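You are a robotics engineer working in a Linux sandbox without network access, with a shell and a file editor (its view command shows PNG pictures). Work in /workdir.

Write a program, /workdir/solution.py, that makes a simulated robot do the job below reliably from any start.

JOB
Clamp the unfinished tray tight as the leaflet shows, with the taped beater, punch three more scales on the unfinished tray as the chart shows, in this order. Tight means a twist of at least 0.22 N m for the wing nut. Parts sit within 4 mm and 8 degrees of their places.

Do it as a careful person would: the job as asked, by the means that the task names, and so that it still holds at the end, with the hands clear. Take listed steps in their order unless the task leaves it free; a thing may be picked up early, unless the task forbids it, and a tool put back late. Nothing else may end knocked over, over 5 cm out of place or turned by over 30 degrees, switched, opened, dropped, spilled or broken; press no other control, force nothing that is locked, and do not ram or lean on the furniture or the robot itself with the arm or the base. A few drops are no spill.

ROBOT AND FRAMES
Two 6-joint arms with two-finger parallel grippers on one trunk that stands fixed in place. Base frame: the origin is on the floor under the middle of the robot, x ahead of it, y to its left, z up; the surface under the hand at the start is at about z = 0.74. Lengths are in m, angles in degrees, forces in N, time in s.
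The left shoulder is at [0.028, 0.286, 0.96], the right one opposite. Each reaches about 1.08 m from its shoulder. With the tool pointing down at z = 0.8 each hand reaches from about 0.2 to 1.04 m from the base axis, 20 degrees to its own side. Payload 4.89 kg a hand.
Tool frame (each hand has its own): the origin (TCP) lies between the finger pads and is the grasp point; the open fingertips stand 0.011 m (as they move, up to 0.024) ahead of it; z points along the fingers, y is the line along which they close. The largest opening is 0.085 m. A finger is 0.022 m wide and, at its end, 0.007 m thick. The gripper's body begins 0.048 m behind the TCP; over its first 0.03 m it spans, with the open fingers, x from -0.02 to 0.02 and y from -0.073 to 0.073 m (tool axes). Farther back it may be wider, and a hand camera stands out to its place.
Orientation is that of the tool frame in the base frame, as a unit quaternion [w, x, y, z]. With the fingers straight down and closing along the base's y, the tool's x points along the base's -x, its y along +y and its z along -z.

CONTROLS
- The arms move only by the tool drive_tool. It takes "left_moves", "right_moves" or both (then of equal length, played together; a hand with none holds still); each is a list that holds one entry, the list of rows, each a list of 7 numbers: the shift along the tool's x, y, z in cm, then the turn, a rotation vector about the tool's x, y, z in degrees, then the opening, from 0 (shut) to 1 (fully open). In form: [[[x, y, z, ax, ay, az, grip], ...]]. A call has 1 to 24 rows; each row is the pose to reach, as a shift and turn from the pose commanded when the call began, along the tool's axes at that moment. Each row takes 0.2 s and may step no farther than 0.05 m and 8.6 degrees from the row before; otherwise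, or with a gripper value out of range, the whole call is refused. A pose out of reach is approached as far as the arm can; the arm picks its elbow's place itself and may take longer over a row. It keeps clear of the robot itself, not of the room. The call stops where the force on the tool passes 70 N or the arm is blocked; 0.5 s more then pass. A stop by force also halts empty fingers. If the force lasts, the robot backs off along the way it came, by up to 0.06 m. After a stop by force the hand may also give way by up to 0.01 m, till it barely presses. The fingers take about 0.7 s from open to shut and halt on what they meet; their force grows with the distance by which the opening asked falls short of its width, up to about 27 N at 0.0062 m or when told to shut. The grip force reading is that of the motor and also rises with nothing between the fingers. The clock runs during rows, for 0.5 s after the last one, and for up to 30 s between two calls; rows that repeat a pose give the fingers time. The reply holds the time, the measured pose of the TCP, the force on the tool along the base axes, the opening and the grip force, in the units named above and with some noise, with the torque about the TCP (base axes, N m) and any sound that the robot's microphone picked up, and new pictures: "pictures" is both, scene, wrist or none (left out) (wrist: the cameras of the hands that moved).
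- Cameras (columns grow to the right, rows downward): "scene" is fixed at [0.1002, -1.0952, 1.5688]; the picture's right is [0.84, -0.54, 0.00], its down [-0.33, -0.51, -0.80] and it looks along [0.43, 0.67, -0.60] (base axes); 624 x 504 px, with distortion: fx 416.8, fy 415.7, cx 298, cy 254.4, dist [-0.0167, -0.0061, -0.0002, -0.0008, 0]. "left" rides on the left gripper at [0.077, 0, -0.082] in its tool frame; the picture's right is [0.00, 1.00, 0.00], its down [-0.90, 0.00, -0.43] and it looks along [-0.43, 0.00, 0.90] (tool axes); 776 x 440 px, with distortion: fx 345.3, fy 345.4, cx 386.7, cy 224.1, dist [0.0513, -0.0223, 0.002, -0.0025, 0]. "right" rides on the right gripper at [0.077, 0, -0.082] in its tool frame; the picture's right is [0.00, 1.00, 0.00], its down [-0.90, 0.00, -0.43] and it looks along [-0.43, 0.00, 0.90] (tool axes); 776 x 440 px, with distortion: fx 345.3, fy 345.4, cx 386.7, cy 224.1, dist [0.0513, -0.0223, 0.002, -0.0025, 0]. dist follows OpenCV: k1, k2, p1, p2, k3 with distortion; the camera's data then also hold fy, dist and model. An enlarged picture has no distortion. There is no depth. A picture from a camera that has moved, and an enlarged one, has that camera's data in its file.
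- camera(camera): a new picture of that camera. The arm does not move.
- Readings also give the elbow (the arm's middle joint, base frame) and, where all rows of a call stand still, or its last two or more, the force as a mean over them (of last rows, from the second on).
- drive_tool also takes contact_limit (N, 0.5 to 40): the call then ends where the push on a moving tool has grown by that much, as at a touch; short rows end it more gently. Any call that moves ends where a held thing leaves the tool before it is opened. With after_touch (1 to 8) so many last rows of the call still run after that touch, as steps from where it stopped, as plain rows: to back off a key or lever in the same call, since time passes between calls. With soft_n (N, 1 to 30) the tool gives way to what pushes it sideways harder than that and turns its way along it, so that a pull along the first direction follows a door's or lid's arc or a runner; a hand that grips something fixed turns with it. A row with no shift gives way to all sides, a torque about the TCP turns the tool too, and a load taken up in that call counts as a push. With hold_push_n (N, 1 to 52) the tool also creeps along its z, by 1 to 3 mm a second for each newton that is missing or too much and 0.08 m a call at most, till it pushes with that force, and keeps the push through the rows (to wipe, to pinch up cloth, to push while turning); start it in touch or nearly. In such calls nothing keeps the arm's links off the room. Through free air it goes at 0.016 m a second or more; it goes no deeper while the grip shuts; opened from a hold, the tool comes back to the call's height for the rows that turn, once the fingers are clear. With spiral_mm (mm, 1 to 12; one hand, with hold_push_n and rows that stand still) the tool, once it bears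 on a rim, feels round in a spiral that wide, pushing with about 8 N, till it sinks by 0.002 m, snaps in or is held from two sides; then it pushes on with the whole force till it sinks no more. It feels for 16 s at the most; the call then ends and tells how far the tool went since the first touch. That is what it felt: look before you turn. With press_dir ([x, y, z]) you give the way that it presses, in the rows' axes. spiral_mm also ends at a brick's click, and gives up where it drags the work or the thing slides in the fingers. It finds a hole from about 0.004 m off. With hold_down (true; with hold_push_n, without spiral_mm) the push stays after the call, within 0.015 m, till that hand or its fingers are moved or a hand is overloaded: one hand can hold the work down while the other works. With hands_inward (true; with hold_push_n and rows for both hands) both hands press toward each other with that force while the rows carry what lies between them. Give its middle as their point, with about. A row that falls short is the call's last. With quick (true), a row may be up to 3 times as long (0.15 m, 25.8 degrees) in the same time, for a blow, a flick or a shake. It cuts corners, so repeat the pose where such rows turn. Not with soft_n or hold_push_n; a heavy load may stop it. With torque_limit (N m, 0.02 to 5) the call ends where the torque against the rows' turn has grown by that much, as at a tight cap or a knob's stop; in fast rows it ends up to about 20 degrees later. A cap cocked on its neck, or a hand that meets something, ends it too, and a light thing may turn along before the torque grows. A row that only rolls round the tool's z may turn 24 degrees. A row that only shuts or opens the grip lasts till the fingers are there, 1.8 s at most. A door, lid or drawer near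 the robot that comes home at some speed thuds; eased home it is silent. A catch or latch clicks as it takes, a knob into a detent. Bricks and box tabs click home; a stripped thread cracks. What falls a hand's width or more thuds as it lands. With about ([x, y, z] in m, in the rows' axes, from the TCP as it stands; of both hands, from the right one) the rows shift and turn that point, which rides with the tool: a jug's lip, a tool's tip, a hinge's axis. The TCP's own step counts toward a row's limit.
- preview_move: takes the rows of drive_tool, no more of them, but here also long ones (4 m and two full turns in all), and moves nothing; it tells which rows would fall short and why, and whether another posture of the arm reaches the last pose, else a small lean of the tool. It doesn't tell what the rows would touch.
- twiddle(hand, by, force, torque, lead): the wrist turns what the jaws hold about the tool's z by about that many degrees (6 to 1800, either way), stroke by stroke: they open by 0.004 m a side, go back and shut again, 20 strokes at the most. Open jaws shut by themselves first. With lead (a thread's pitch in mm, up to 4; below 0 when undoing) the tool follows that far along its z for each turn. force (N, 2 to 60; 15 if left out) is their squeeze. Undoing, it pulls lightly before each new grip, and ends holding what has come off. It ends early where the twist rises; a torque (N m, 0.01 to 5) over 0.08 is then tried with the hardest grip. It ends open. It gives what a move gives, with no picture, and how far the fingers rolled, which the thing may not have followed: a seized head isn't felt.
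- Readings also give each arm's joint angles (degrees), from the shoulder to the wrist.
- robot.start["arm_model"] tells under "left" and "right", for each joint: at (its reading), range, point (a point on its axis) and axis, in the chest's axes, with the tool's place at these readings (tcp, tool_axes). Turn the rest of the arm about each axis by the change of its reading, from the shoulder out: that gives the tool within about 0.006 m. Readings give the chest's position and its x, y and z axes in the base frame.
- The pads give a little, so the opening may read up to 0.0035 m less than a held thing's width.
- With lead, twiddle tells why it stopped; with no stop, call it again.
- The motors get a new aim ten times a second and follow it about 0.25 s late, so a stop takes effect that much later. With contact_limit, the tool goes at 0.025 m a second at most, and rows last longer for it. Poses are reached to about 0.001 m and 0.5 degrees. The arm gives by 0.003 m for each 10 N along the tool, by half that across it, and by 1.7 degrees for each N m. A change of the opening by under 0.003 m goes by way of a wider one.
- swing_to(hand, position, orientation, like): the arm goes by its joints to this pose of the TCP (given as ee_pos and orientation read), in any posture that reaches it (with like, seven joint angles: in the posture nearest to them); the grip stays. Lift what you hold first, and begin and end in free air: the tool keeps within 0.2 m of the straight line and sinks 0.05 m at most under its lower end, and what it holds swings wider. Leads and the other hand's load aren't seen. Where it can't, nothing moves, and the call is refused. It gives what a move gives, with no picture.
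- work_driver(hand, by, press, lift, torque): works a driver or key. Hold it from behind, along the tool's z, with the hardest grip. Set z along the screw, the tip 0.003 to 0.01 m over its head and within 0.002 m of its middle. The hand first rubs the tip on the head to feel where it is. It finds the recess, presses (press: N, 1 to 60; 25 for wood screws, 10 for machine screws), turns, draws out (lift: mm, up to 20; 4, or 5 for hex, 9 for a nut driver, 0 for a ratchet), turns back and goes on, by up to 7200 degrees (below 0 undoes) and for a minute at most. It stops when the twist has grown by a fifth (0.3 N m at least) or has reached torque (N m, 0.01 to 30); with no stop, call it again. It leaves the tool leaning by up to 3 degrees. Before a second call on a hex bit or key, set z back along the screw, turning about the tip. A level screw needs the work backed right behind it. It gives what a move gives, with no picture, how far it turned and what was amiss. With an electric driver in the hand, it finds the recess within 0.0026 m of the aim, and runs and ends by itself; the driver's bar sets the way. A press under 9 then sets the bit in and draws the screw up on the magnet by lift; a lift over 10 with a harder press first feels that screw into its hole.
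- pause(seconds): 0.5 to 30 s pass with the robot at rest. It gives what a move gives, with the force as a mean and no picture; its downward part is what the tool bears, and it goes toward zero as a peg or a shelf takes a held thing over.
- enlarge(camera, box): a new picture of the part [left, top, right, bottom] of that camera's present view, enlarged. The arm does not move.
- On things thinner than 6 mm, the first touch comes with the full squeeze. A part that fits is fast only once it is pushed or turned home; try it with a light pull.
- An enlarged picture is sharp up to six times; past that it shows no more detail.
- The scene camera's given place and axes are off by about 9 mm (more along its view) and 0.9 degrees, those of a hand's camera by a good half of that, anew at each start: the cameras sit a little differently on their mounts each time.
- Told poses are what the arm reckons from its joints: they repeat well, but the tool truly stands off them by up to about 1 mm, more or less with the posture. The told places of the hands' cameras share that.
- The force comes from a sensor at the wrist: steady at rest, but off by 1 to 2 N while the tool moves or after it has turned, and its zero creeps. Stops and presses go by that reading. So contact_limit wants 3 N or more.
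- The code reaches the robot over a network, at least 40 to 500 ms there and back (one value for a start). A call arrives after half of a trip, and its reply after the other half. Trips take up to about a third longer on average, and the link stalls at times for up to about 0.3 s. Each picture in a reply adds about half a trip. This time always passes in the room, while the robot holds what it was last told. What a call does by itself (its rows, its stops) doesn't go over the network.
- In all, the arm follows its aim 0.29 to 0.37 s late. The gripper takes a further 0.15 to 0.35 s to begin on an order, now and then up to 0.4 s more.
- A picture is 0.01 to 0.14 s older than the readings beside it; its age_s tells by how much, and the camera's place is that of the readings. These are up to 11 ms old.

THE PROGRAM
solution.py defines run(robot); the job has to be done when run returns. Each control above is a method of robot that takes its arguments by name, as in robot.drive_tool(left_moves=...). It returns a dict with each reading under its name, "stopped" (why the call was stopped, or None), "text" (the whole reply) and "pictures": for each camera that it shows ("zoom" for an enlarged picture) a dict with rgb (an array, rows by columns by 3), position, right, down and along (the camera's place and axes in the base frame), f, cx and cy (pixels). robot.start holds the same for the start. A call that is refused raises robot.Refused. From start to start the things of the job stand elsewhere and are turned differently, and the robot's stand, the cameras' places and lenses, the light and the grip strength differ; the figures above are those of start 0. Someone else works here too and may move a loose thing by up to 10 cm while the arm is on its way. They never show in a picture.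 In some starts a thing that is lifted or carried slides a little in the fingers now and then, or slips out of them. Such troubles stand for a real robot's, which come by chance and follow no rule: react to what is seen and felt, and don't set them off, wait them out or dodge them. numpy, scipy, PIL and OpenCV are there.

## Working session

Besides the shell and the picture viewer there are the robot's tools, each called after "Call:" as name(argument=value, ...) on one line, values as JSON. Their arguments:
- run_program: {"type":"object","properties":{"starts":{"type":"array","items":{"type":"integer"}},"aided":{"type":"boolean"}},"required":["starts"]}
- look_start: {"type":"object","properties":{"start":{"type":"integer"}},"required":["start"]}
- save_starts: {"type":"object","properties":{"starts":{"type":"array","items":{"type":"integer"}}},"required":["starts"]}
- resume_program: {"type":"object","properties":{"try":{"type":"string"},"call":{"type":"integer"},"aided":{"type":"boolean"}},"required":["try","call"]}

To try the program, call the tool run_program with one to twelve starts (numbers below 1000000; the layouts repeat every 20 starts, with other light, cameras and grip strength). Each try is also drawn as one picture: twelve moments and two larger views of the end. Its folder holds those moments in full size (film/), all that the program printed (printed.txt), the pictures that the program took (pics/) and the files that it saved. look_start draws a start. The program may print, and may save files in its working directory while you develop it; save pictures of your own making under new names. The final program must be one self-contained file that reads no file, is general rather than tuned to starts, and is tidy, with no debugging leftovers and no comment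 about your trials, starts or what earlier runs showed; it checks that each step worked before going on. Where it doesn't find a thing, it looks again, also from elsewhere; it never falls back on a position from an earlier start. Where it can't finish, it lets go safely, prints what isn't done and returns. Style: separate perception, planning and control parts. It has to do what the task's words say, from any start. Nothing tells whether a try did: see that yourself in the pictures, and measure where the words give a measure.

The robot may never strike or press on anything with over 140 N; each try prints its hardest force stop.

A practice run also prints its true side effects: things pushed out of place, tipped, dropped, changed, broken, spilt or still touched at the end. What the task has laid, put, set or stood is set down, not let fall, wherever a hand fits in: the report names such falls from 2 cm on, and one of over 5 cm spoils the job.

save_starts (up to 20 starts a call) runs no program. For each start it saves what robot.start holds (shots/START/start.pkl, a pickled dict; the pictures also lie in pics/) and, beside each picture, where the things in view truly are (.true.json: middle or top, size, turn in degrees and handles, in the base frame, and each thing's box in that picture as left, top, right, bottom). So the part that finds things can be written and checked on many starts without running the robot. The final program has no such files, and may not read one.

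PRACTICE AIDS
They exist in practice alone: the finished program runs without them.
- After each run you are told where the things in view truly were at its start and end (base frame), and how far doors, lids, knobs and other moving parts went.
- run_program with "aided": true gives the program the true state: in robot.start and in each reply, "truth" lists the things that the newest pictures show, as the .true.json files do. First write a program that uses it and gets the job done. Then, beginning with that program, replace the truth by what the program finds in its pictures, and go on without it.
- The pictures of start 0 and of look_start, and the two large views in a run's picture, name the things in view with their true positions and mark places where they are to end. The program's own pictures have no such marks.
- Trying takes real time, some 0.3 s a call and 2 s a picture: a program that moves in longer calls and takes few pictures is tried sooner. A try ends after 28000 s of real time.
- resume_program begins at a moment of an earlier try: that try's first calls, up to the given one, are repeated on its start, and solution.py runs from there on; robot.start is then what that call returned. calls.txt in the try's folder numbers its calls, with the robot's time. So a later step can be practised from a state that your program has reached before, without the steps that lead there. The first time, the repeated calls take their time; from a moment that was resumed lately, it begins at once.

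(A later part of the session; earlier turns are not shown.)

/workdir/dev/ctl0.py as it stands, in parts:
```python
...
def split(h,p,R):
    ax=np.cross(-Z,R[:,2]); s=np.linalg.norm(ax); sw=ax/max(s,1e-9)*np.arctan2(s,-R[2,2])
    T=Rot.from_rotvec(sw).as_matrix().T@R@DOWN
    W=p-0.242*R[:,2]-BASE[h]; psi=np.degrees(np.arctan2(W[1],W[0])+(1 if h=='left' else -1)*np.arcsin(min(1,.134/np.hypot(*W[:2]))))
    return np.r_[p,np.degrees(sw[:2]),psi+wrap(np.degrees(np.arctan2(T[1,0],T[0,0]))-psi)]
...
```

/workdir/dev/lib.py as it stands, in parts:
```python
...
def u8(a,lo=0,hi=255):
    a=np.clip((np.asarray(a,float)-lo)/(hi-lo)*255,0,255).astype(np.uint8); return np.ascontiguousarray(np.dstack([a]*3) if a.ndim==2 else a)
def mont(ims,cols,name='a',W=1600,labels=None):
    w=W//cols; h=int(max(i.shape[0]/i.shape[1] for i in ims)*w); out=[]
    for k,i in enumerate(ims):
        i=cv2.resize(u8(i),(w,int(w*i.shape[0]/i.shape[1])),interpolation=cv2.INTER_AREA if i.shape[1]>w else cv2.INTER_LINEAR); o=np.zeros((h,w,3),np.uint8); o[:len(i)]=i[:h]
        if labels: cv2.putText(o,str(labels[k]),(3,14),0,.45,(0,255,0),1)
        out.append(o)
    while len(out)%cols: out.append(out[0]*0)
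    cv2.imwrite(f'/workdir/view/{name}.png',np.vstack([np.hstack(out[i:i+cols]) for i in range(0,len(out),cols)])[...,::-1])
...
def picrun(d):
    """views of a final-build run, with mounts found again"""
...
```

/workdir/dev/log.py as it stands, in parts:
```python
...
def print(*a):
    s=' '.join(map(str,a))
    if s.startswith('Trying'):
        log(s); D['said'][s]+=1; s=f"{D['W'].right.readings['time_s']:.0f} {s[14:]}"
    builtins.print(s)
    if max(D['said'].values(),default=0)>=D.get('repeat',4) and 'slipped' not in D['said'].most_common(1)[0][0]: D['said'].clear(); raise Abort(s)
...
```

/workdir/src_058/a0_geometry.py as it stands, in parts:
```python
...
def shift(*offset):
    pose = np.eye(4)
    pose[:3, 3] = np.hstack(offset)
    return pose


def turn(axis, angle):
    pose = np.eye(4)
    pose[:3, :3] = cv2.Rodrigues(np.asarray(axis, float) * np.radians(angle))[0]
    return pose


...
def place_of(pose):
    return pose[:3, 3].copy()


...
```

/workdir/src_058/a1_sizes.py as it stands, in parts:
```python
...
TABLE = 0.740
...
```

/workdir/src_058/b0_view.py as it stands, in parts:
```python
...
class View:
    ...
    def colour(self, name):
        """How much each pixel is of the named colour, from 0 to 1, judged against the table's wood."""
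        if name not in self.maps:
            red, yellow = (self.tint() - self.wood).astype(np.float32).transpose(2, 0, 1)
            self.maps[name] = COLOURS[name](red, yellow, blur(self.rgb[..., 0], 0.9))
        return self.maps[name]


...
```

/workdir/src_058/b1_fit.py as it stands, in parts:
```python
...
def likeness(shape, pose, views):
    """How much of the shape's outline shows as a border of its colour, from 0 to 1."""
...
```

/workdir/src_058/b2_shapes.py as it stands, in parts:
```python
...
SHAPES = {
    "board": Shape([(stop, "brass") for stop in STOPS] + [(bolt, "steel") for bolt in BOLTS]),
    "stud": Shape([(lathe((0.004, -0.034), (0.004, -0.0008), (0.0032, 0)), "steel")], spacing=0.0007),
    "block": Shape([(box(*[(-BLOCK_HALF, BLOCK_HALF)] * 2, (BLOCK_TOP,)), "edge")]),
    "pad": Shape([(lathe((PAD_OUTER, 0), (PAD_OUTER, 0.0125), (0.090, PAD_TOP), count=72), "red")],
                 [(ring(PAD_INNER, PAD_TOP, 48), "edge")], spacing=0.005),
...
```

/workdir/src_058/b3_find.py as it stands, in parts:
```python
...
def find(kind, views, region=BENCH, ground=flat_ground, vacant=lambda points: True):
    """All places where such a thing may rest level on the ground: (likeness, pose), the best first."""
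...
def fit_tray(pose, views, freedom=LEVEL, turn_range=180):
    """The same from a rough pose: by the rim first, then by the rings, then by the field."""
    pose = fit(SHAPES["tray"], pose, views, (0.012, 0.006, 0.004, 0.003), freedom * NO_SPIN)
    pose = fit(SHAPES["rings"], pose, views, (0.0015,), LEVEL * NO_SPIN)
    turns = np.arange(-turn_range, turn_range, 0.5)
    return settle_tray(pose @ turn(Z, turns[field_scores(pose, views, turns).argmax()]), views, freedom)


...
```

View /workdir/view/a.png

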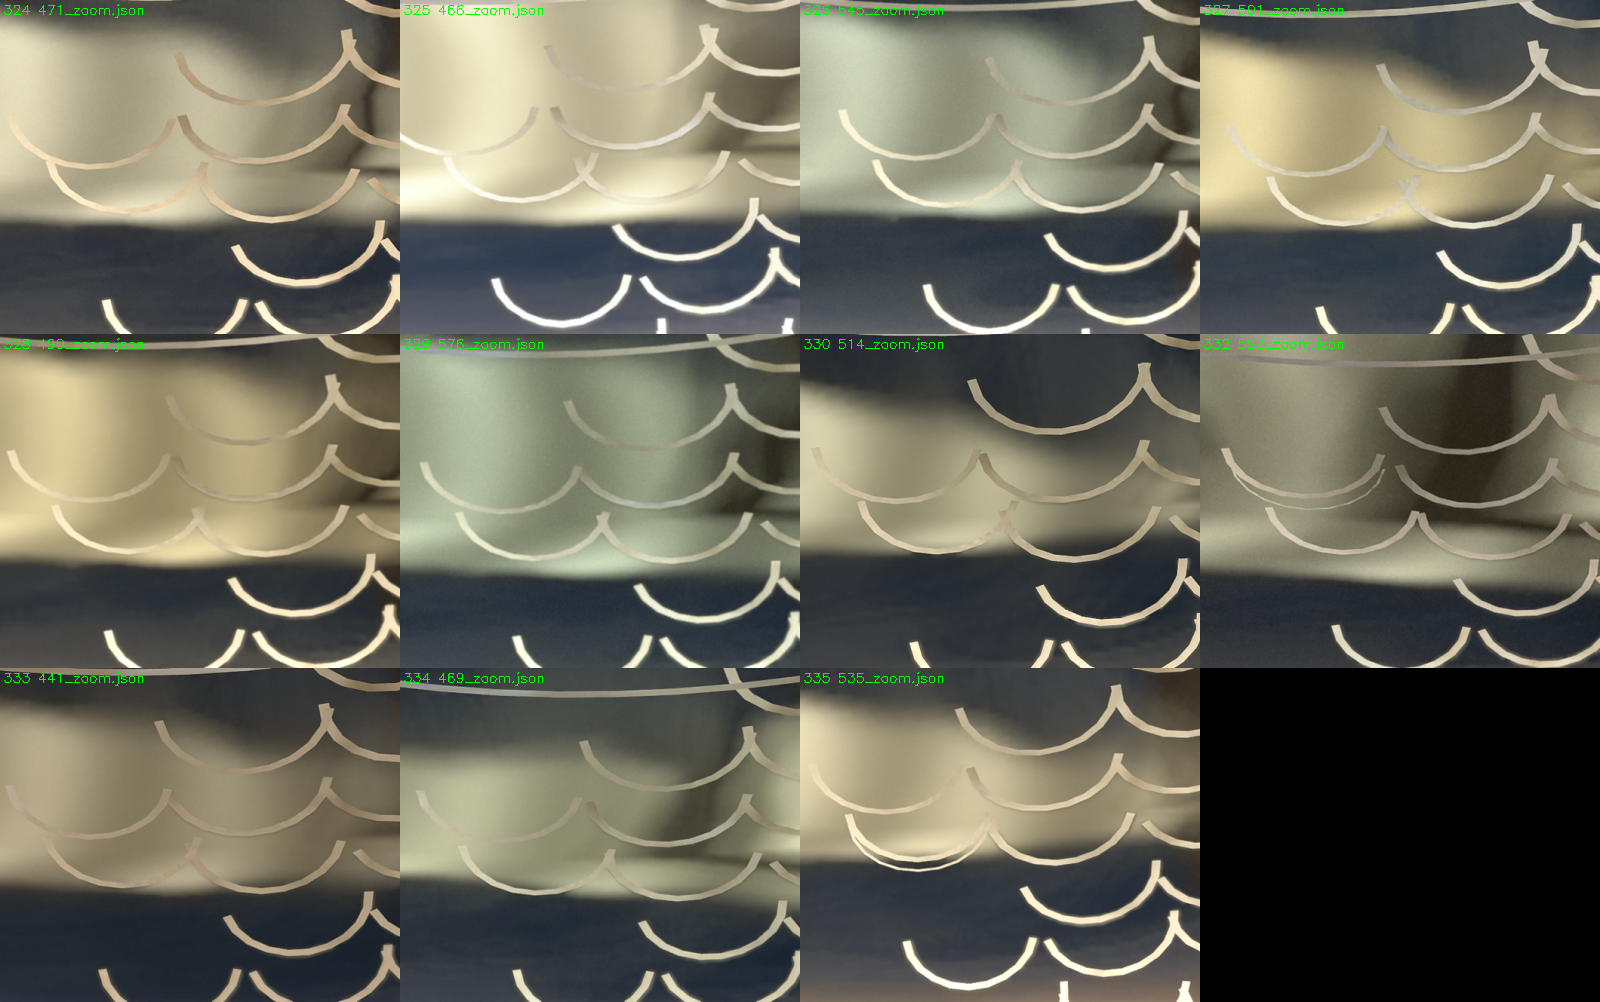

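```bash
cd /workdir && cat src/b6_cuts.py; cat dev/m1.py; grep -n "def picrun" -A22 dev/lib.py; sed -n 1,60p src/d2_clamp.py; sed -n 1,60p src/d1_skills.py
```

```text
# ---- The tools at work, and their cuts -------------------------------------------------


def tie_to_tray(view, tray):
    """Shift a view so that the chasing shows exactly where the tray is believed to be."""
    offsets = lattice(((-0.005, 0.005), (-0.005, 0.005), (0, 0)), (21, 21, 1))
    pixels = view.project(moved(tray, np.vstack(FIELD + RINGS)) + offsets[:, None])
    lines = line_map(view, view.on_level([np.array(view.rgb.shape[1::-1]) / 2], tray[2, 3] + tray_height(0))[0])
    hits = sample(lines, pixels).sum(1) / (sample(view.clear, pixels).sum(1) + 30)
    rough = shift(offsets[hits.argmax()]) @ tray
    seen = fit(SHAPES["chasing"], rough, [view], (0.0012, 0.0008), np.array([0.003, 0.003, 0, 0, 0, 0]))
    view.pose = tray @ inverse(seen) @ view.pose


def locate_beater(pose, view):
    """The held beater's pose, by its tape, however a blow has turned it. None if the tape does not show."""
    starts = [view.tool @ shift(slide, 0, 0) @ turn(Y, pitch) @ inverse(view.tool) @ pose
              for pitch in (0, -12, 12, -25, 25) for slide in (0, -0.015)]
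    fits = [fit(SHAPES["tape"], start, [view], COARSE + FINE, BETWEEN_PADS, view.tool) for start in starts]
    score, seen = ranked((likeness(SHAPES["tape"], one, [view]), one) for one in fits)[0]
    return seen if score > 0.3 else None


def flanks(radius):
    return box((0,), (-radius, radius), (0.028, 0.030, 0.032, 0.034))


# The borders by which the held punch is known from either side: (colour, points on it, points beside it).
FRONT_MARKS = [("dim orange", arc(0.0054, 0.0268), arc(0.0054, 0.0238)),
               ("dim orange", flanks(0.0060), flanks(0.0074)),
               ("orange", arc(0.0052, 0.0675), arc(0.0052, 0.0695)),
               ("black", arc(0.0056, 0.0925), arc(0.0056, 0.0945)),
               ("black", arc(-0.0063, PUNCH_LENGTH), arc(-0.0049, PUNCH_LENGTH))]
BACK_MARKS = [("orange", arc(-0.0058, 0.0253), arc(-0.0058, 0.0241)),
              ("orange", flanks(0.0062), flanks(0.0072))]


def match_marks(marks, pose, view, *passes):
    """How well the punch's marks fit a view at best, and its pose then.

    Each pass gives the reach and the step of a search along x, y and z in mm, and in pitch.
    """
    def shown(cue, points):
        placed = (points - foot) @ turns.as_matrix().transpose(0, 2, 1) + foot + tries[:, None, :3] / 1000
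        return sample(blur(view.colour(cue), width), view.project(moved(pose, placed))).mean(1)

    foot, width = 0.025 * Z, 0.0003 / view.pixel_size(place_of(pose))
    for spans in passes:
        tries = np.array(list(itertools.product(*(np.arange(-far, far + 1e-6, step) for far, step in spans))))
        turns = Rotation.from_rotvec(tries[:, 3:] * Y, degrees=True)
        scores = np.mean([shown(cue, inner) - shown(cue, outer) for cue, inner, outer in marks], 0)
        *offset, pitch = tries[scores.argmax()]
        pose = pose @ shift(foot + np.array(offset) / 1000) @ turn(Y, pitch) @ shift(-foot)
    return float(scores.max()), pose


def locate_punch(pose, view, slot):
    """How well the punch that stands near a slot fits the other hand's view, and its pose.

    Its colours give the pose; it is then swung about its head till its cutting edge lies on an edge of the
    picture, from which the thin bright cuts are wiped first.
    """
    def sharpness(swung):
        inner, outer = (sample(levels, view.project(moved(swung, arc(radius, 0, np.linspace(-80, 80, 33)))))
                        for radius in (SCALE_RADIUS - 0.0003, SCALE_RADIUS + 0.0003))
        jumps = np.linalg.norm(inner - outer, axis=1)
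        return np.mean(jumps / (jumps + 0.2))

    score, pose = match_marks(FRONT_MARKS, raised(pose, slot[2, 3] - pose[2, 3]), view,
                              ((10, 0.5), (1.5, 1.5), (0, 1), (15, 0.5)),
                              ((0.6, 0.1), (1.6, 0.1), (0, 1), (0.8, 0.1)))
    wiper = np.ones([int(0.0012 / view.pixel_size(place_of(slot))) | 1] * 2)
    levels = np.log(cv2.morphologyEx(view.rgb, cv2.MORPH_OPEN, wiper) + 30)
    head = shift(PUNCH_LENGTH * Z)
    swings = [pose @ head @ turn(Y, pitch) @ inverse(head) for pitch in np.linspace(-1.3, 0.4, 18)]
    return score, max(swings, key=sharpness)


def locate_held_punch(pose, view):
    """The same for the view of the hand that holds it. A camera beyond its head cannot tell."""
    eye = place_of(inverse(pose) @ view.pose)
    if eye[2] > PUNCH_LENGTH + 0.03:
        return 0.0, pose
    return match_marks(BACK_MARKS, pose @ turn(Z, 45 * round(bearing(-eye) / 45)), view,
                       ((0, 1), (5, 0.5), (30, 0.5), (0, 1)), ((0, 1), (0.6, 0.1), (0.6, 0.1), (0, 1)))


def blade_edges(spin):
    """The gouge's outline from behind when turned by this angle, as (points, direction across them, weight)."""
    angles = spin + np.linspace(-88, 88, 45)
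    in_front = (abs(wrap(angles)) > 89) | (abs(wrap(180 - angles - spin)) > 89)
    edge = arc(SCALE_RADIUS, 0, angles)
    upward = np.outer(np.linspace(0.0005, 0.012, 14), Z)
    sides = [edge[pick(edge[:, 1])] + upward for pick in (np.argmin, np.argmax)]
    return [(edge[in_front & (abs(wrap(angles, 180)) < 65)], Z, 1.0)] + [(side, Y, 0.5) for side in sides]


def read_spin(pose, views):
    """By what angle the held punch is turned from this pose. Its eight flats square it in the fingers.

    A narrow outline also fits the inner edges of a blade that shows its whole width, so that one is favoured.
    """
    def sharpness(spin):
        total = 0.3 * (spin % 180 == 0)
        for points, across, weight in blade_edges(spin):
            sides, jumps = [points + way * 0.0002 * across + offsets[:, None] for way in (-1, 1)], 0.0
            for view, levels in zip(views, pictures):
                seen = view.tool @ inverse(views[0].tool) @ pose
                first, second = (sample(levels, view.project(moved(seen, side))) for side in sides)
                jumps += np.linalg.norm(first - second, axis=2) / len(views)
            total += weight * np.log(jumps / (jumps + 0.3) + 0.05).mean(1)
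        return total.max()

    pictures = [np.log(blur(view.rgb, 1.2) + 30) for view in views]
    offsets = lattice(((0, 0), (-0.0015, 0.0015), (-0.0015, 0.0025)), (1, 16, 21))
    pose = locate_held_punch(pose, views[0])[1]
    return max(range(-135, 181, 45), key=sharpness)


def cut_width(view, slot):
    """The width of the bright arc near a slot, taken at its flanks; zero if there is none."""
    def profiles(centres, angles, offsets):
        arcs = (SCALE_RADIUS + offsets)[:, None] * heading(angles)[:, None]
        points = moved(slot, centres[:, None, None] + arcs)
        return sample(grey, view.project(points.reshape(len(centres), -1, 3))).reshape(points.shape[:3])

    grey = view.rgb.mean(2)
    centres = lattice(((-0.003, 0.003), (-0.003, 0.003), (0, 0)), (41, 41, 1))
    levels = profiles(centres, np.linspace(-75, 75, 31), np.array([-9, -2, 0, 2, 9]) / 1e4)
    ridges = np.median(levels[..., 1:4].mean(2) - levels[..., ::4].max(2), axis=1)
    if ridges.max() < 8:
        return 0.0
    offsets = np.linspace(-0.001, 0.001, 41)
    levels = profiles(centres[[ridges.argmax()]], np.r_[-74.0:-39:2, 40:75:2], offsets)[0]
    levels -= np.percentile(levels, 15, axis=1, keepdims=True)
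    return float(np.median((levels > levels.max(1, keepdims=True) / 2).mean(1)) * np.ptp(offsets))


from lib import *
import sys
d=sys.argv[1]; a,b=int(sys.argv[2]),int(sys.argv[3]); cols=int(sys.argv[4]); name=sys.argv[5] if len(sys.argv)>5 else 'a'
fs=[f for f in sorted(glob.glob(f'/workdir/runs/{d}/pics/*.png')) if a<=int(os.path.basename(f).split('_')[0])<=b]
mont([cv2.imread(f)[...,::-1] for f in fs],cols,name,labels=[os.path.basename(f) for f in fs])
111:def picrun(d):
112-    """views of a final-build run, with mounts found again"""
113-    P={}
114-    for f in glob.glob(f'/workdir/runs/{d}/pics/*.json'):
115-        n,c=os.path.basename(f)[:-5].split('_')
116-        if int(n): P[int(n)]=(c,f)
117-    def view(n,mount=None,wood=None,opening=.085):
118-        j=json.load(open(P[n][1])); j['rgb']=cv2.imread(P[n][1][:-4]+'png')[...,::-1]
119-        R=Rotation.from_matrix(np.c_[j['right'],j['down'],j['along']]).as_matrix()@CAMERA[:3,:3].T
120-        return View(j,np.array(j['position'])-R@CAMERA[:3,3],opening,mount,wood)
121-    cache=f'/workdir/dev/pr_{d}.pkl'
122-    if not os.path.exists(cache):
123-        V={s:[view(n) for n in sorted(P) if P[n][0]==s][:k] for s,k in(('left',2),('right',8))}
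124-        M,_=calibrate(V); W={s:wood_tint(V[s]) for s in V}
125-        for s in V:
126-            for v in V[s]: v.wood=W[s]
127-        b=read_bench(V['left']+V['right']); B=dict(b.__dict__); B['things']=[dict(kind=t.kind,home=t.home,pose=t.pose) for t in b.things]; B.pop('grid'); B['inland']=B['inland']>0
128-        pickle.dump((M,W,B),open(cache,'wb'))
129-    M,W,B=pickle.load(open(cache,'rb'))
130-    return mkbench(B),lambda n,opening=.085:view(n,M['right'],W['right'],opening)
# ---- Clamping the tray -----------------------------------------------------------------

THREAD_START, NUT_SEAT, THREAD_PITCH = -0.0152, -0.0227, 0.00125
FORK_PLAY = 44
TIGHT = 0.42


def rolls(angle, step):
    return [turn(Z, part) for part in np.linspace(0, angle, int(np.ceil(abs(angle) / step)) + 1)[1:]]


def screwed(nut, angle):
    """A nut's pose after it has been turned clockwise by this angle."""
    return raised(nut, -THREAD_PITCH * angle / 360) @ turn(Z, -angle)


class Clamping:
    """The leaflet's steps: the pad, the tray, two straps, two wing nuts."""

    def __init__(self, worker):
        self.worker, self.bench, self.hand = worker, worker.bench, worker.right
        self.tray_seat = self.bench.board @ shift(0, 0, BOARD_TOP + PAD_TOP) @ turn(Z, -90)
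        self.fitted, self.nuts = [], []

    def seats(self, kind, stud):
        stud = shift(place_of(stud)) @ turn(Z, yaw_of(self.bench.board) + 90)
        if kind == "strap":
            return any_yaw(raised(stud, HEEL_TOP - STUD_TOP), 180)
        return any_yaw(raised(stud, THREAD_START), 30)

    def lay_pad(self):
        goals = any_yaw(raised(self.bench.board, BOARD_TOP), 30)
        self.worker.persist(self.worker.bring, self.bench.one("pad"), goals, 0.003, 16)

    def keep_in_reach(self, part):
        """Lay a part aside if the tray, once it is on the pad, would leave no room to take it."""
        if part.lost:
            self.worker.search(self.hand, part)
        later = self.worker.scene(self.hand).after({self.bench.one("tray"): self.tray_seat})
        if plan_transfer(later, self.hand.arm, part, self.seats(part.kind, self.bench.studs[0])):
            return True
        self.worker.lay_aside(part, [self.bench, later])
        return False

    def seat_tray(self, tray):
        """Set the tray on the pad, then push it to the very middle with the fingertips at its rim."""
        hand, middle = self.hand, place_of(self.tray_seat)
        if not self.worker.bring(tray, [self.tray_seat], 0.011, 5):
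            return False
        if not is_near(tray.pose, self.tray_seat, 0.0016, 5):
            for way in heading(np.arange(45.0, 360, 90)):
                if (place_of(tray.pose) - middle) @ way > 0.0008:
                    rim = middle + (TRAY_RADIUS + 0.0092) * way + (TRAY_TOP + 0.015) * Z
                    goal = hand_pose(rim, wrap(bearing(way), 180))
                    hand.opening = 0.002
                    self.worker.travel(hand, shift(0.016 * way) @ goal)
                    hand.touch(goal, 15.0, 0.002)
                    hand.move(shift(0.008 * way) @ goal, shift(0.008 * way + HOVER * Z) @ goal)
            self.worker.inspect(hand, tray, self.tray_seat)
        return not tray.lost and is_near(tray.pose, self.tray_seat, 0.002, 5)
# ---- Looking and carrying --------------------------------------------------------------

SURVEY = {"left": [((0.50, 0.10, 1.13), 0, -15), ((0.55, 0.12, 1.13), -85, -15)],
          "right": [((0.42, -0.66, 1.13), 0, -20), ((0.62, -0.68, 1.14), 0, -12), ((0.58, -0.62, 1.14), -90, -8),
                    ((0.58, -0.52, 1.14), 90, -15), ((0.56, -0.20, 1.14), 90, 0), ((0.42, -0.12, 1.14), 0, -25),
                    ((0.56, -0.10, 1.14), -80, -8), ((0.56, -0.10, 1.14), 0, -5)]}
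REST = {"left": hand_pose((0.36, 0.56, 1.12)), "right": hand_pose((0.45, -0.66, 1.10))}
FEELS = {"strap": 1, "nut": 1, "punch": 3}


class Worker:
    """Both hands at the bench, with the skills to find, take and set down loose things."""

    def __init__(self, robot):
        readings = dict(robot.start)
        self.left, self.right = Hand(robot, "left", readings), Hand(robot, "right", readings)
        self.bench = None

    def survey(self):
        """Look over the whole table, calibrate both cameras on its grain, and find all the things."""
        views = {}
        self.right.move(hand_pose(*SURVEY["right"][0]))
        for hand in (self.left, self.right):
            views[hand.side] = []
            for viewpoint in SURVEY[hand.side]:
                hand.move(hand_pose(*viewpoint))
                views[hand.side].append(hand.view())
            if hand is self.left:
                hand.move(REST["left"])
        mounts, agreeing = calibrate(views)
        if agreeing < 200:
            raise Trouble("the views of the table do not agree")
        for hand in (self.left, self.right):
            hand.mount, hand.wood = mounts[hand.side], wood_tint(views[hand.side])
            for view in views[hand.side]:
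                view.wood = hand.wood
        self.bench = read_bench(views["left"] + views["right"])
        if self.bench is None:
            raise Trouble("the clamping board is not in view")

    def measure_studs(self):
        """See each stud from two sides: that gives its place, and the camera's error close to the hand."""
        hand, sightings = self.right, []
        for stud in self.bench.studs:
            outward, present = bearing(place_of(stud) - hand.arm.base), hand.arm.attitude(hand.pose)[2]
            sightings.append([])
            for yaw in sorted((outward - 100, outward + 70), key=lambda side: abs(side - present)):
                self.travel(hand, hand_pose(place_of(stud) + 0.06 * Z, yaw, -8))
                sightings[-1].append(hand.view(place_of(stud) - 0.015 * Z, 0.035))
        self.bench.studs, hand.mount = locate_studs(self.bench.studs, sightings, hand.mount)
        first, second = map(place_of, self.bench.studs)
        self.bench.board = shift((first + second) / 2 - STUD_TOP * Z) @ turn(Z, bearing(first - second) - 90)

    def other(self, hand):
        return self.left if hand is self.right else self.right

    def scene(self, hand, parking=False):
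        """The bench with the other arm, which is out of the way unless it is loaded or this one parks."""
        other = self.other(hand)
        pose = other.pose if other.load or parking else REST[other.side]
```

```bash
cd /workdir/dev && export OMP_NUM_THREADS=1 && cat > t76.py <<'E'
from lib import *
for d,name in(('058_start332','a'),('058_start335','b')):
    ims=[];lab=[]
    for f in sorted(glob.glob(f'/workdir/runs/{d}/pics/*_zoom.json')):
        j=json.load(open(f)); n=int(os.path.basename(f).split('_')[0])
        if n>280 and abs(j['along'][2]+.9)<.03 and abs(j['position'][2]-1.02)<.03 and j['f']>900:
            im=cv2.imread(f[:-4]+'png')[...,::-1]; h,w=im.shape[:2]; ims.append(im[int(h*.55):,int(w*.38):int(w*.62)]); lab.append(n)
    print(d,lab,h,w); mont(ims,10,name,W=2000,labels=lab)
E
python t76.py & python m1.py 058_start331 1 24 5 c; wait; cd ..; for d in runs/05[0-6]_start*; do echo $d $(tail -1 $d/calls.txt | cut -d' ' -f2) $(( $(stat -c %Y $d/film.png) - $(stat -c %Y $d/solution.py) )); done | column -c 200; nproc
```

```text
1Traceback (most recent call last):
  File "/workdir/dev/t76.py", line 8, in <module>
    print(d,lab,h,w); mont(ims,10,name,W=2000,labels=lab)
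                ^
NameError: name 'h' is not defined
bash: column: command not found
```

View /workdir/view/b.png

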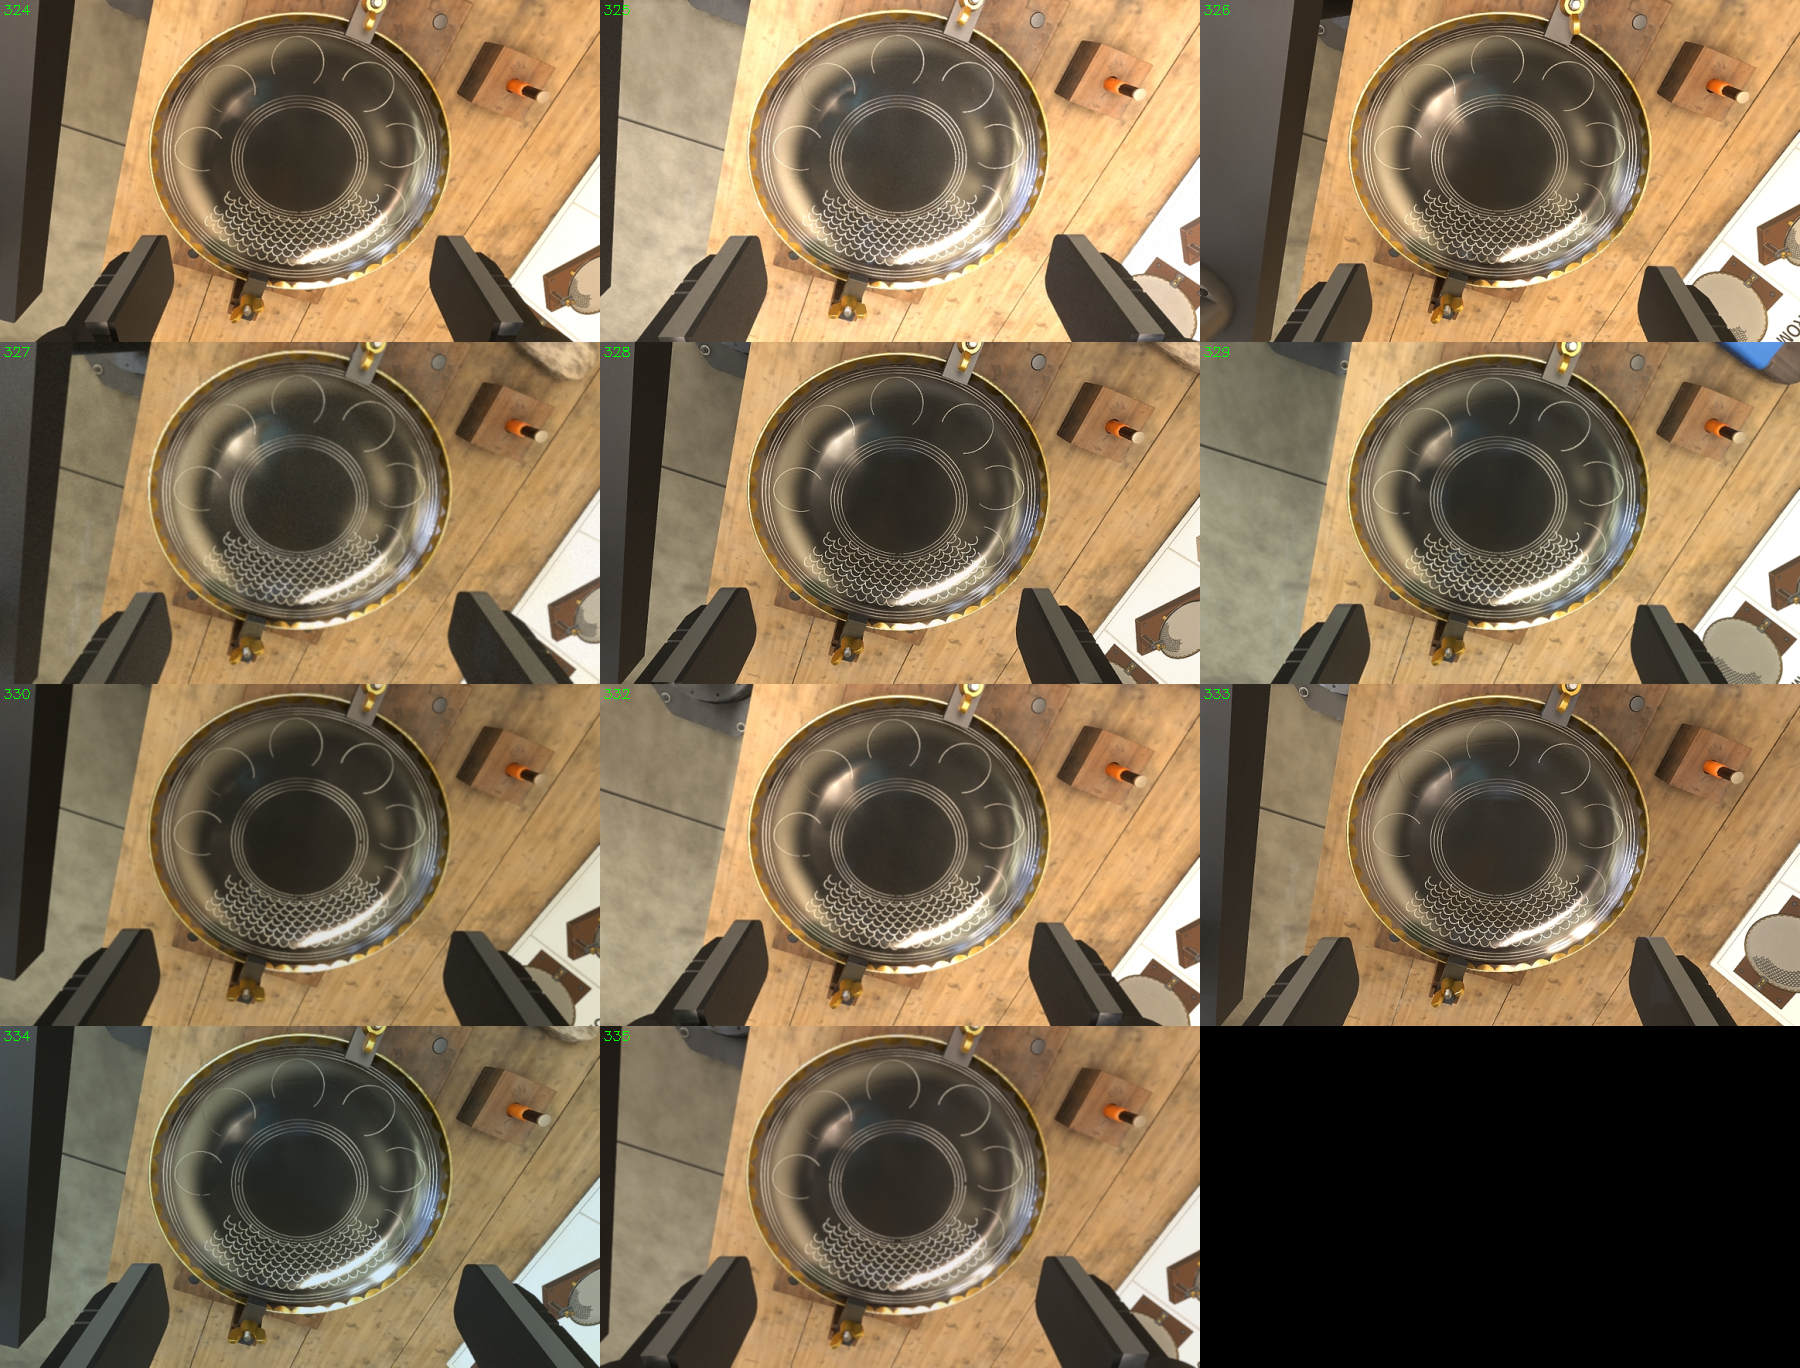

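View /workdir/view/c.png

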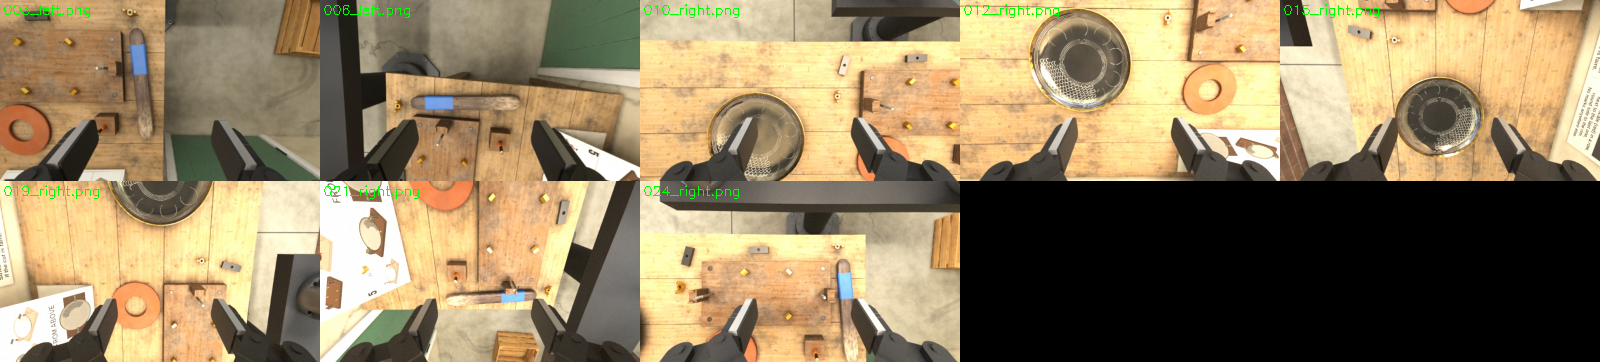

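```bash
cd /workdir/dev && export OMP_NUM_THREADS=1 && cat ../src/b0_view.py | sed -n 1,140p; grep -n -i "tray\|rings\|chasing" ../src/b2_shapes.py ../src/a1_sizes.py; grep -n "SURE\|LIKELY" ../src/*.py | head -4; grep -n "def search_places" -A22 ../src/c2_plan.py; python - <<'E'
import json,glob,os
for f in sorted(glob.glob('/workdir/runs/058_start335/pics/*_zoom.json')):
    n=int(os.path.basename(f).split('_')[0])
    if 335<n<430: j=json.load(open(f)); print(n,round(j['f']),[round(x,3) for x in j['position']],[round(x,2) for x in j['along']])
E
cd ..; for d in runs/05[0-4]_start* runs/056*; do echo -n "${d:5:3} $(tail -1 $d/calls.txt | cut -d' ' -f2) $(date -d @$(stat -c %Y $d/film.png) +%H:%M); "; done
```

```text
# ======================================================================================
# Perception
# ======================================================================================


def blur(image, sigma):
    return cv2.GaussianBlur(image, (0, 0), sigma)


def sample(image, pixels):
    """The image's values at a 2-D array of pixel places; zero outside the picture."""
    pixels = np.clip(pixels, -100, 5000).astype(np.float32)
    return cv2.remap(image, pixels[..., 0], pixels[..., 1], cv2.INTER_LINEAR)


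def fill_hull(image, pixels, value):
    corners = np.round(np.clip(pixels, -4000, 4000) * 16).astype(np.int32)
    cv2.fillConvexPoly(image, cv2.convexHull(corners), value, shift=4)


def ramp(value, start, end):
    return np.clip((value - start) / (end - start), 0, 1)


COLOURS = {
    "brass": lambda red, yellow, light: ramp(yellow, 0.10, 0.45) * ramp(red, 0.48, 0.36),
    "red": lambda red, yellow, light: ramp(red, 0.12, 0.28) * ramp(yellow, 0.65, 0.40),
    "orange": lambda red, yellow, light: (ramp(light * red, 18, 40)
                                          * ramp(yellow.clip(max=0.9) - 1.7 * red, 0.4, 0.2)),
    "dim orange": lambda red, yellow, light: ramp(red - 0.25 * yellow, 0, 0.25) * ramp(light, 25, 50),
    "steel": lambda red, yellow, light: ramp(red + yellow, -0.13, -0.35) * ramp(red + yellow, -1.1, -0.8),
    "dull": lambda red, yellow, light: ramp(red + yellow, -0.06, -0.20),
    "blue": lambda red, yellow, light: ramp(red + yellow, -0.68, -1.00),
    "wood": lambda red, yellow, light: ramp(np.hypot(red, 0.6 * yellow), 0.14, 0.09),
    "black": lambda red, yellow, light: ramp(light, 130, 50),
}


class View:
    """A hand camera's picture, and the place from which it was taken."""

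    def __init__(self, picture, tool_place, opening, mount=None, wood=None):
        self.rgb = np.asarray(picture["rgb"], np.float32)
        self.focal = np.array([picture["f"], picture.get("fy", picture["f"])])
        self.middle = np.array([picture["cx"], picture["cy"]])
        self.distortion = np.array(picture.get("dist", np.zeros(5)), float)
        axes = Rotation.from_matrix(np.c_[picture["right"], picture["down"], picture["along"]])
        self.tool = shift(tool_place)
        self.tool[:3, :3] = axes.as_matrix() @ CAMERA[:3, :3].T
        self.opening, self.wood = opening, wood
        self.maps = {}
        self.set_mount(mount)

    def set_mount(self, mount):
        """Take in how the camera sits (None while that is unknown) and mask the fingers."""
        self.pose = self.tool @ CAMERA @ (np.eye(4) if mount is None else mount)
        self.clear = np.ones(self.rgb.shape[:2], np.float32)
        self.hide(self.tool, finger_solids(self.opening), 0.006 if mount is None else 0.0007)

    def hide(self, pose, solids, margin):
        """Mask what these convex solids cover."""
        for corners in solids:
            grown = (corners[:, None] + box(*[(-margin, margin)] * 3)).reshape(-1, 3)
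            fill_hull(self.clear, self.project(moved(pose, grown)), 0)

    def patch(self, point, radius, cell):
        """The part of the view round a point, scaled so that a pixel spans one cell there."""
        part, half, scale = copy.copy(self), int(radius / cell), self.pixel_size(point) / cell
        part.focal, part.middle = self.focal * scale, (self.middle - self.project(point)) * scale + half
        pixels = Grid((-half, -half), (half + 1, half + 1), 1).xy / scale + self.project(point)
        part.rgb, part.clear = sample(blur(self.rgb, 0.4 / scale), pixels), sample(self.clear, pixels)
        part.maps = {}
        return part

    def depth(self, points):
        return (np.asarray(points) - self.pose[:3, 3]) @ self.pose[:3, 2]

    def project(self, points):
        local = (np.asarray(points, float) - self.pose[:3, 3]) @ self.pose[:3, :3]
        depth = np.maximum(local[..., 2], 0.004)
        x, y = local[..., 0] / depth, local[..., 1] / depth
        k1, k2, p1, p2 = self.distortion[:4]
        r2 = np.minimum(x * x + y * y, 2.0)
        gain = 1 + k1 * r2 + k2 * r2 * r2 + 2 * p1 * np.clip(y, -2, 2) + 2 * p2 * np.clip(x, -2, 2)
        return np.stack([x * gain + p2 * r2, y * gain + p1 * r2], -1) * self.focal + self.middle

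    def rays(self, pixels):
        """The directions of these pixels, in the camera's axes."""
        flat = ((np.asarray(pixels, float) - self.middle) / self.focal).reshape(-1, 1, 2)
        flat = cv2.undistortPoints(flat, np.eye(3), self.distortion).reshape(-1, 2)
        return np.c_[flat, np.ones(len(flat))]

    def on_level(self, pixels, z):
        return meet_level(self.pose, self.rays(pixels), z)

    def shows(self, points):
        """The share of these points that is in the picture and not behind a finger."""
        return float(sample(self.clear, self.project(np.atleast_2d(points))[None]).mean())

    def pixel_size(self, point):
        return max(float(self.depth(point)), 0.02) / self.focal[0]

    def tint(self):
        """Red over green and green over blue, as logarithms: colour without brightness."""
        level = np.log(blur(self.rgb, 0.9) + 4)
        return level[..., :2] - level[..., 1:]

    def colour(self, name):
        """How much each pixel is of the named colour, from 0 to 1, judged against the table's wood."""
        if name not in self.maps:
            red, yellow = (self.tint() - self.wood).astype(np.float32).transpose(2, 0, 1)
            self.maps[name] = COLOURS[name](red, yellow, blur(self.rgb[..., 0], 0.9))
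        return self.maps[name]


def meet_level(camera, rays, z):
    rays = rays @ camera[:3, :3].T
    return camera[:3, 3] + rays * ((z - camera[2, 3]) / np.minimum(rays[:, 2], -1e-3))[:, None]


class Grid:
    """A map of a level patch: rows go along y, columns along x."""

    def __init__(self, low, high, cell):
        self.low, self.cell = np.array(low[:2], float), cell
        self.xy = np.stack(np.meshgrid(np.arange(low[0], high[0], cell), np.arange(low[1], high[1], cell)), -1)

    def points(self, z):
        return np.dstack([self.xy, np.broadcast_to(z, self.xy.shape[:2])])

    def places(self, cells, z):
        cells = np.atleast_2d(cells)
        return np.c_[self.low + cells * self.cell, np.full(len(cells), z)]

    def cells(self, points):
        return (np.asarray(points)[..., :2] - self.low) / self.cell


BENCH = (0.16, -1.04), (1.12, 0.40)

../src/b2_shapes.py:28:RINGS = [on_tray(ring(radius, 0, 60)) for radius in (0.066, 0.070, 0.074, 0.078, 0.1426, 0.1452, 0.1478)]
../src/b2_shapes.py:38:    "tray": Shape([(lathe((TRAY_RADIUS, 0.0405), (0.1595, TRAY_TOP), count=120), "brass")], spacing=0.006),
../src/b2_shapes.py:39:    "rings": Shape(curves=[(line, "line") for line in RINGS]),
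../src/b2_shapes.py:40:    "chasing": Shape(curves=[(line, "line") for line in RINGS + FIELD]),
../src/b2_shapes.py:61:ROUND = ("pad", "tray", "standing punch")
../src/a1_sizes.py:43:TRAY_RADIUS, TRAY_FLAT, TRAY_TOP = 0.161, 0.105, 0.042
../src/a1_sizes.py:55:def tray_height(radius):
../src/a1_sizes.py:56:    """The height of the tray's inner face over its foot."""
../src/a1_sizes.py:57:    return np.interp(radius, [TRAY_FLAT, 0.110, 0.115, 0.120, 0.125, 0.130, 0.1426, 0.148, 0.159],
../src/a1_sizes.py:61:def on_tray(points):
../src/a1_sizes.py:62:    return np.c_[points[:, :2], tray_height(np.hypot(points[:, 0], points[:, 1]))]
../src/a1_sizes.py:66:    """A scale's place in the tray's frame, x toward the rim. The index falls clockwise."""
../src/a1_sizes.py:68:    return turn(Z, angle) @ shift(ROW_RADII[row], 0, tray_height(ROW_RADII[row]))
../src/a1_sizes.py:72:    return on_tray(moved(slot, SCALE_RADIUS * heading(np.linspace(-half_angle, half_angle, count))))
../src/b3_small.py:5:UNSEEN, LIKELY = 0.42, 0.45
../src/b3_small.py:6:SURE = {"strap": 0.66, "nut": 0.52, "punch": 0.52, "pad": LIKELY, "tray": LIKELY, "beater": 0.56}
../src/b3_small.py:108:    return [entry for entry in ranked(found) if entry[0] > SURE[kind] - 0.06]
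../src/b5_read.py:161:    return score >= SURE[kind] - 0.08 * on_stud
346:def search_places(bench, thing):
347-    """Where to look for a lost thing, and how far round: its last place, under the tray's rim, the whole table."""
348-    last, tray = thing.middle(), bench.one("tray")
349-    spots = Grid(bench.board[:2, 3] - (0.08, 0.9), bench.board[:2, 3] + (0.3, 0.3), 0.28).xy.reshape(-1, 2)
350-    spots = last[:2], *spots[bench.from_edge(spots) > 0.05]
351-    places = [(np.r_[spot, bench.ground(spot) + 0.03], 0.21) for spot in spots]
352-    if thing.kind in SMALL:
353-        places += [(np.r_[spot, bench.ground(spot, (tray,)) + 0.01], 0.11)
354-                   for spot in (place_of(tray.pose) + ring(0.14, 0, 6))[:, :2]]
355-    return sorted(places, key=lambda place: level_gap(place[0], last))
356-
357-
339 913 [0.604, 0.116, 0.852] [0.7, -0.7, -0.16]
341 916 [0.604, 0.115, 0.898] [0.7, -0.7, -0.16]
345 916 [0.525, -0.1, 0.887] [-0.53, -0.83, -0.16]
347 353 [0.385, -0.292, 1.031] [0.36, -0.22, -0.91]
352 764 [0.385, -0.292, 1.031] [0.36, -0.22, -0.91]
357 764 [0.385, -0.292, 1.031] [0.36, -0.22, -0.91]
362 764 [0.385, -0.292, 1.031] [0.36, -0.22, -0.91]
368 353 [0.385, -0.292, 1.031] [0.36, -0.22, -0.91]
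369 760 [0.385, -0.291, 1.031] [0.36, -0.22, -0.91]
376 353 [0.385, -0.291, 1.03] [0.36, -0.22, -0.91]
377 760 [0.385, -0.291, 1.03] [0.36, -0.22, -0.91]
384 2087 [0.523, -0.101, 0.882] [-0.53, -0.82, -0.23]
386 922 [0.522, -0.11, 0.893] [-0.64, -0.74, -0.22]
388 353 [0.358, -0.277, 1.031] [0.33, -0.28, -0.9]
394 760 [0.358, -0.277, 1.031] [0.33, -0.28, -0.9]
400 353 [0.357, -0.277, 1.031] [0.32, -0.28, -0.9]
401 760 [0.357, -0.277, 1.031] [0.32, -0.28, -0.9]
407 353 [0.359, -0.277, 1.03] [0.32, -0.28, -0.91]
408 760 [0.359, -0.277, 1.03] [0.32, -0.28, -0.91]
416 2087 [0.522, -0.11, 0.883] [-0.64, -0.73, -0.23]
418 922 [0.519, -0.113, 0.889] [-0.62, -0.76, -0.19]
420 353 [0.364, -0.279, 1.036] [0.31, -0.3, -0.9]
425 764 [0.364, -0.279, 1.036] [0.31, -0.3, -0.9]
050 800.3 00:00; 051 1010.8 00:00; 051 806.5 00:00; 051 1043.9 00:00; 051 1058.6 00:00; 051 1417.7 00:00; 051 1150.9 00:00; 051 1250.4 00:00; 051 1254.5 00:00; 052 501.9 00:00; 052 796.2 00:00; 052 797.9 00:00; 052 552.0 00:00; 052 480.4 00:00; 052 482.6 00:00; 052 511.0 00:00; 052 2001.9 00:00; 053 1159.2 00:00; 053 1169.9 00:00; 053 1324.0 00:00; 053 1563.3 00:00; 053 982.7 00:00; 053 1063.5 00:00; 053 1056.6 00:00; 053 1107.4 00:00; 053 1127.1 00:00; 053 2365.2 00:00; 053 1878.8 00:00; 053 1165.2 00:00; 054 1988.4 00:00; 056 494.4 00:00; 056 804.0 00:00; 056 759.4 00:00; 056 807.9 00:00; 056 141.6 00:00; 056 159.3 00:00; 056 534.1 00:00; 056 801.4 00:00; 
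```

```bash
cd /workdir/dev && export OMP_NUM_THREADS=1 && cat > t77.py <<'E'
from lib import *
d='058_start331'; b,V=picrun(d); print([(t.kind,place_of(t.pose).round(3)) for t in b.things])
sv=[V(n) for n in(10,12,15,19,21,24)]
print([(round(s,2),place_of(p)) for s,p in find('tray',sv)])
T=shift(.578,-.804,TABLE)@turn(Z,-59); print(likeness(SHAPES['tray'],T,sv),fit_tray(T,sv[:3]))
mont([u8(v.rgb) for v in sv[:3]]+[u8(v.colour(c),0,1) for c in('brass','black','wood') for v in sv[:3]],3,'c')
print(sorted(os.listdir(f'/workdir/runs/{d}/pics'))[::2])
E
python t77.py
```

```text
[('punch', array([ 0.64 , -0.07 ,  0.748])), ('tray', array([ 0.453, -0.226,  0.74 ])), ('pad', array([ 0.669, -0.36 ,  0.74 ])), ('beater', array([0.516, 0.046, 0.74 ])), ('strap', array([ 0.327, -0.509,  0.74 ])), ('strap', array([ 0.305, -0.276,  0.74 ])), ('nut', array([0.29 , 0.013, 0.74 ])), ('nut', array([ 0.455, -0.23 ,  0.74 ]))]
[(0.4, array([ 0.5806, -0.8072,  0.74  ]))]
0.27820146563622206 (0.8486635088920593, array([[ 0.526 ,  0.8505,  0.    ,  0.5785],
       [-0.8505,  0.526 ,  0.    , -0.8048],
       [ 0.    ,  0.    ,  1.    ,  0.74  ],
       [ 0.    ,  0.    ,  0.    ,  1.    ]]))
['000_left.json', '000_right.json', '000_scene.json', '003_left.json', '006_left.json', '010_right.json', '012_right.json', '015_right.json', '019_right.json', '021_right.json', '024_right.json', '026_right.json', '029_right.json', '032_zoom.json', '034_zoom.json', '037_zoom.json', '041_zoom.json', '044_zoom.json', '046_zoom.json', '050_zoom.json', '052_zoom.json', '055_zoom.json', '059_zoom.json', '061_zoom.json', '064_zoom.json', '068_zoom.json', '070_zoom.json', '073_zoom.json', '077_left.json', '079_left.json', '083_right.json', '085_right.json', '087_right.json', '091_right.json', '093_right.json',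 '096_right.json', '098_right.json', '100_right.json', '103_zoom.json', '105_zoom.json', '107_zoom.json', '111_zoom.json', '113_zoom.json', '115_zoom.json', '119_zoom.json', '121_zoom.json', '123_zoom.json', '127_zoom.json', '129_zoom.json', '131_zoom.json', '135_zoom.json', '137_zoom.json', '139_zoom.json']
```

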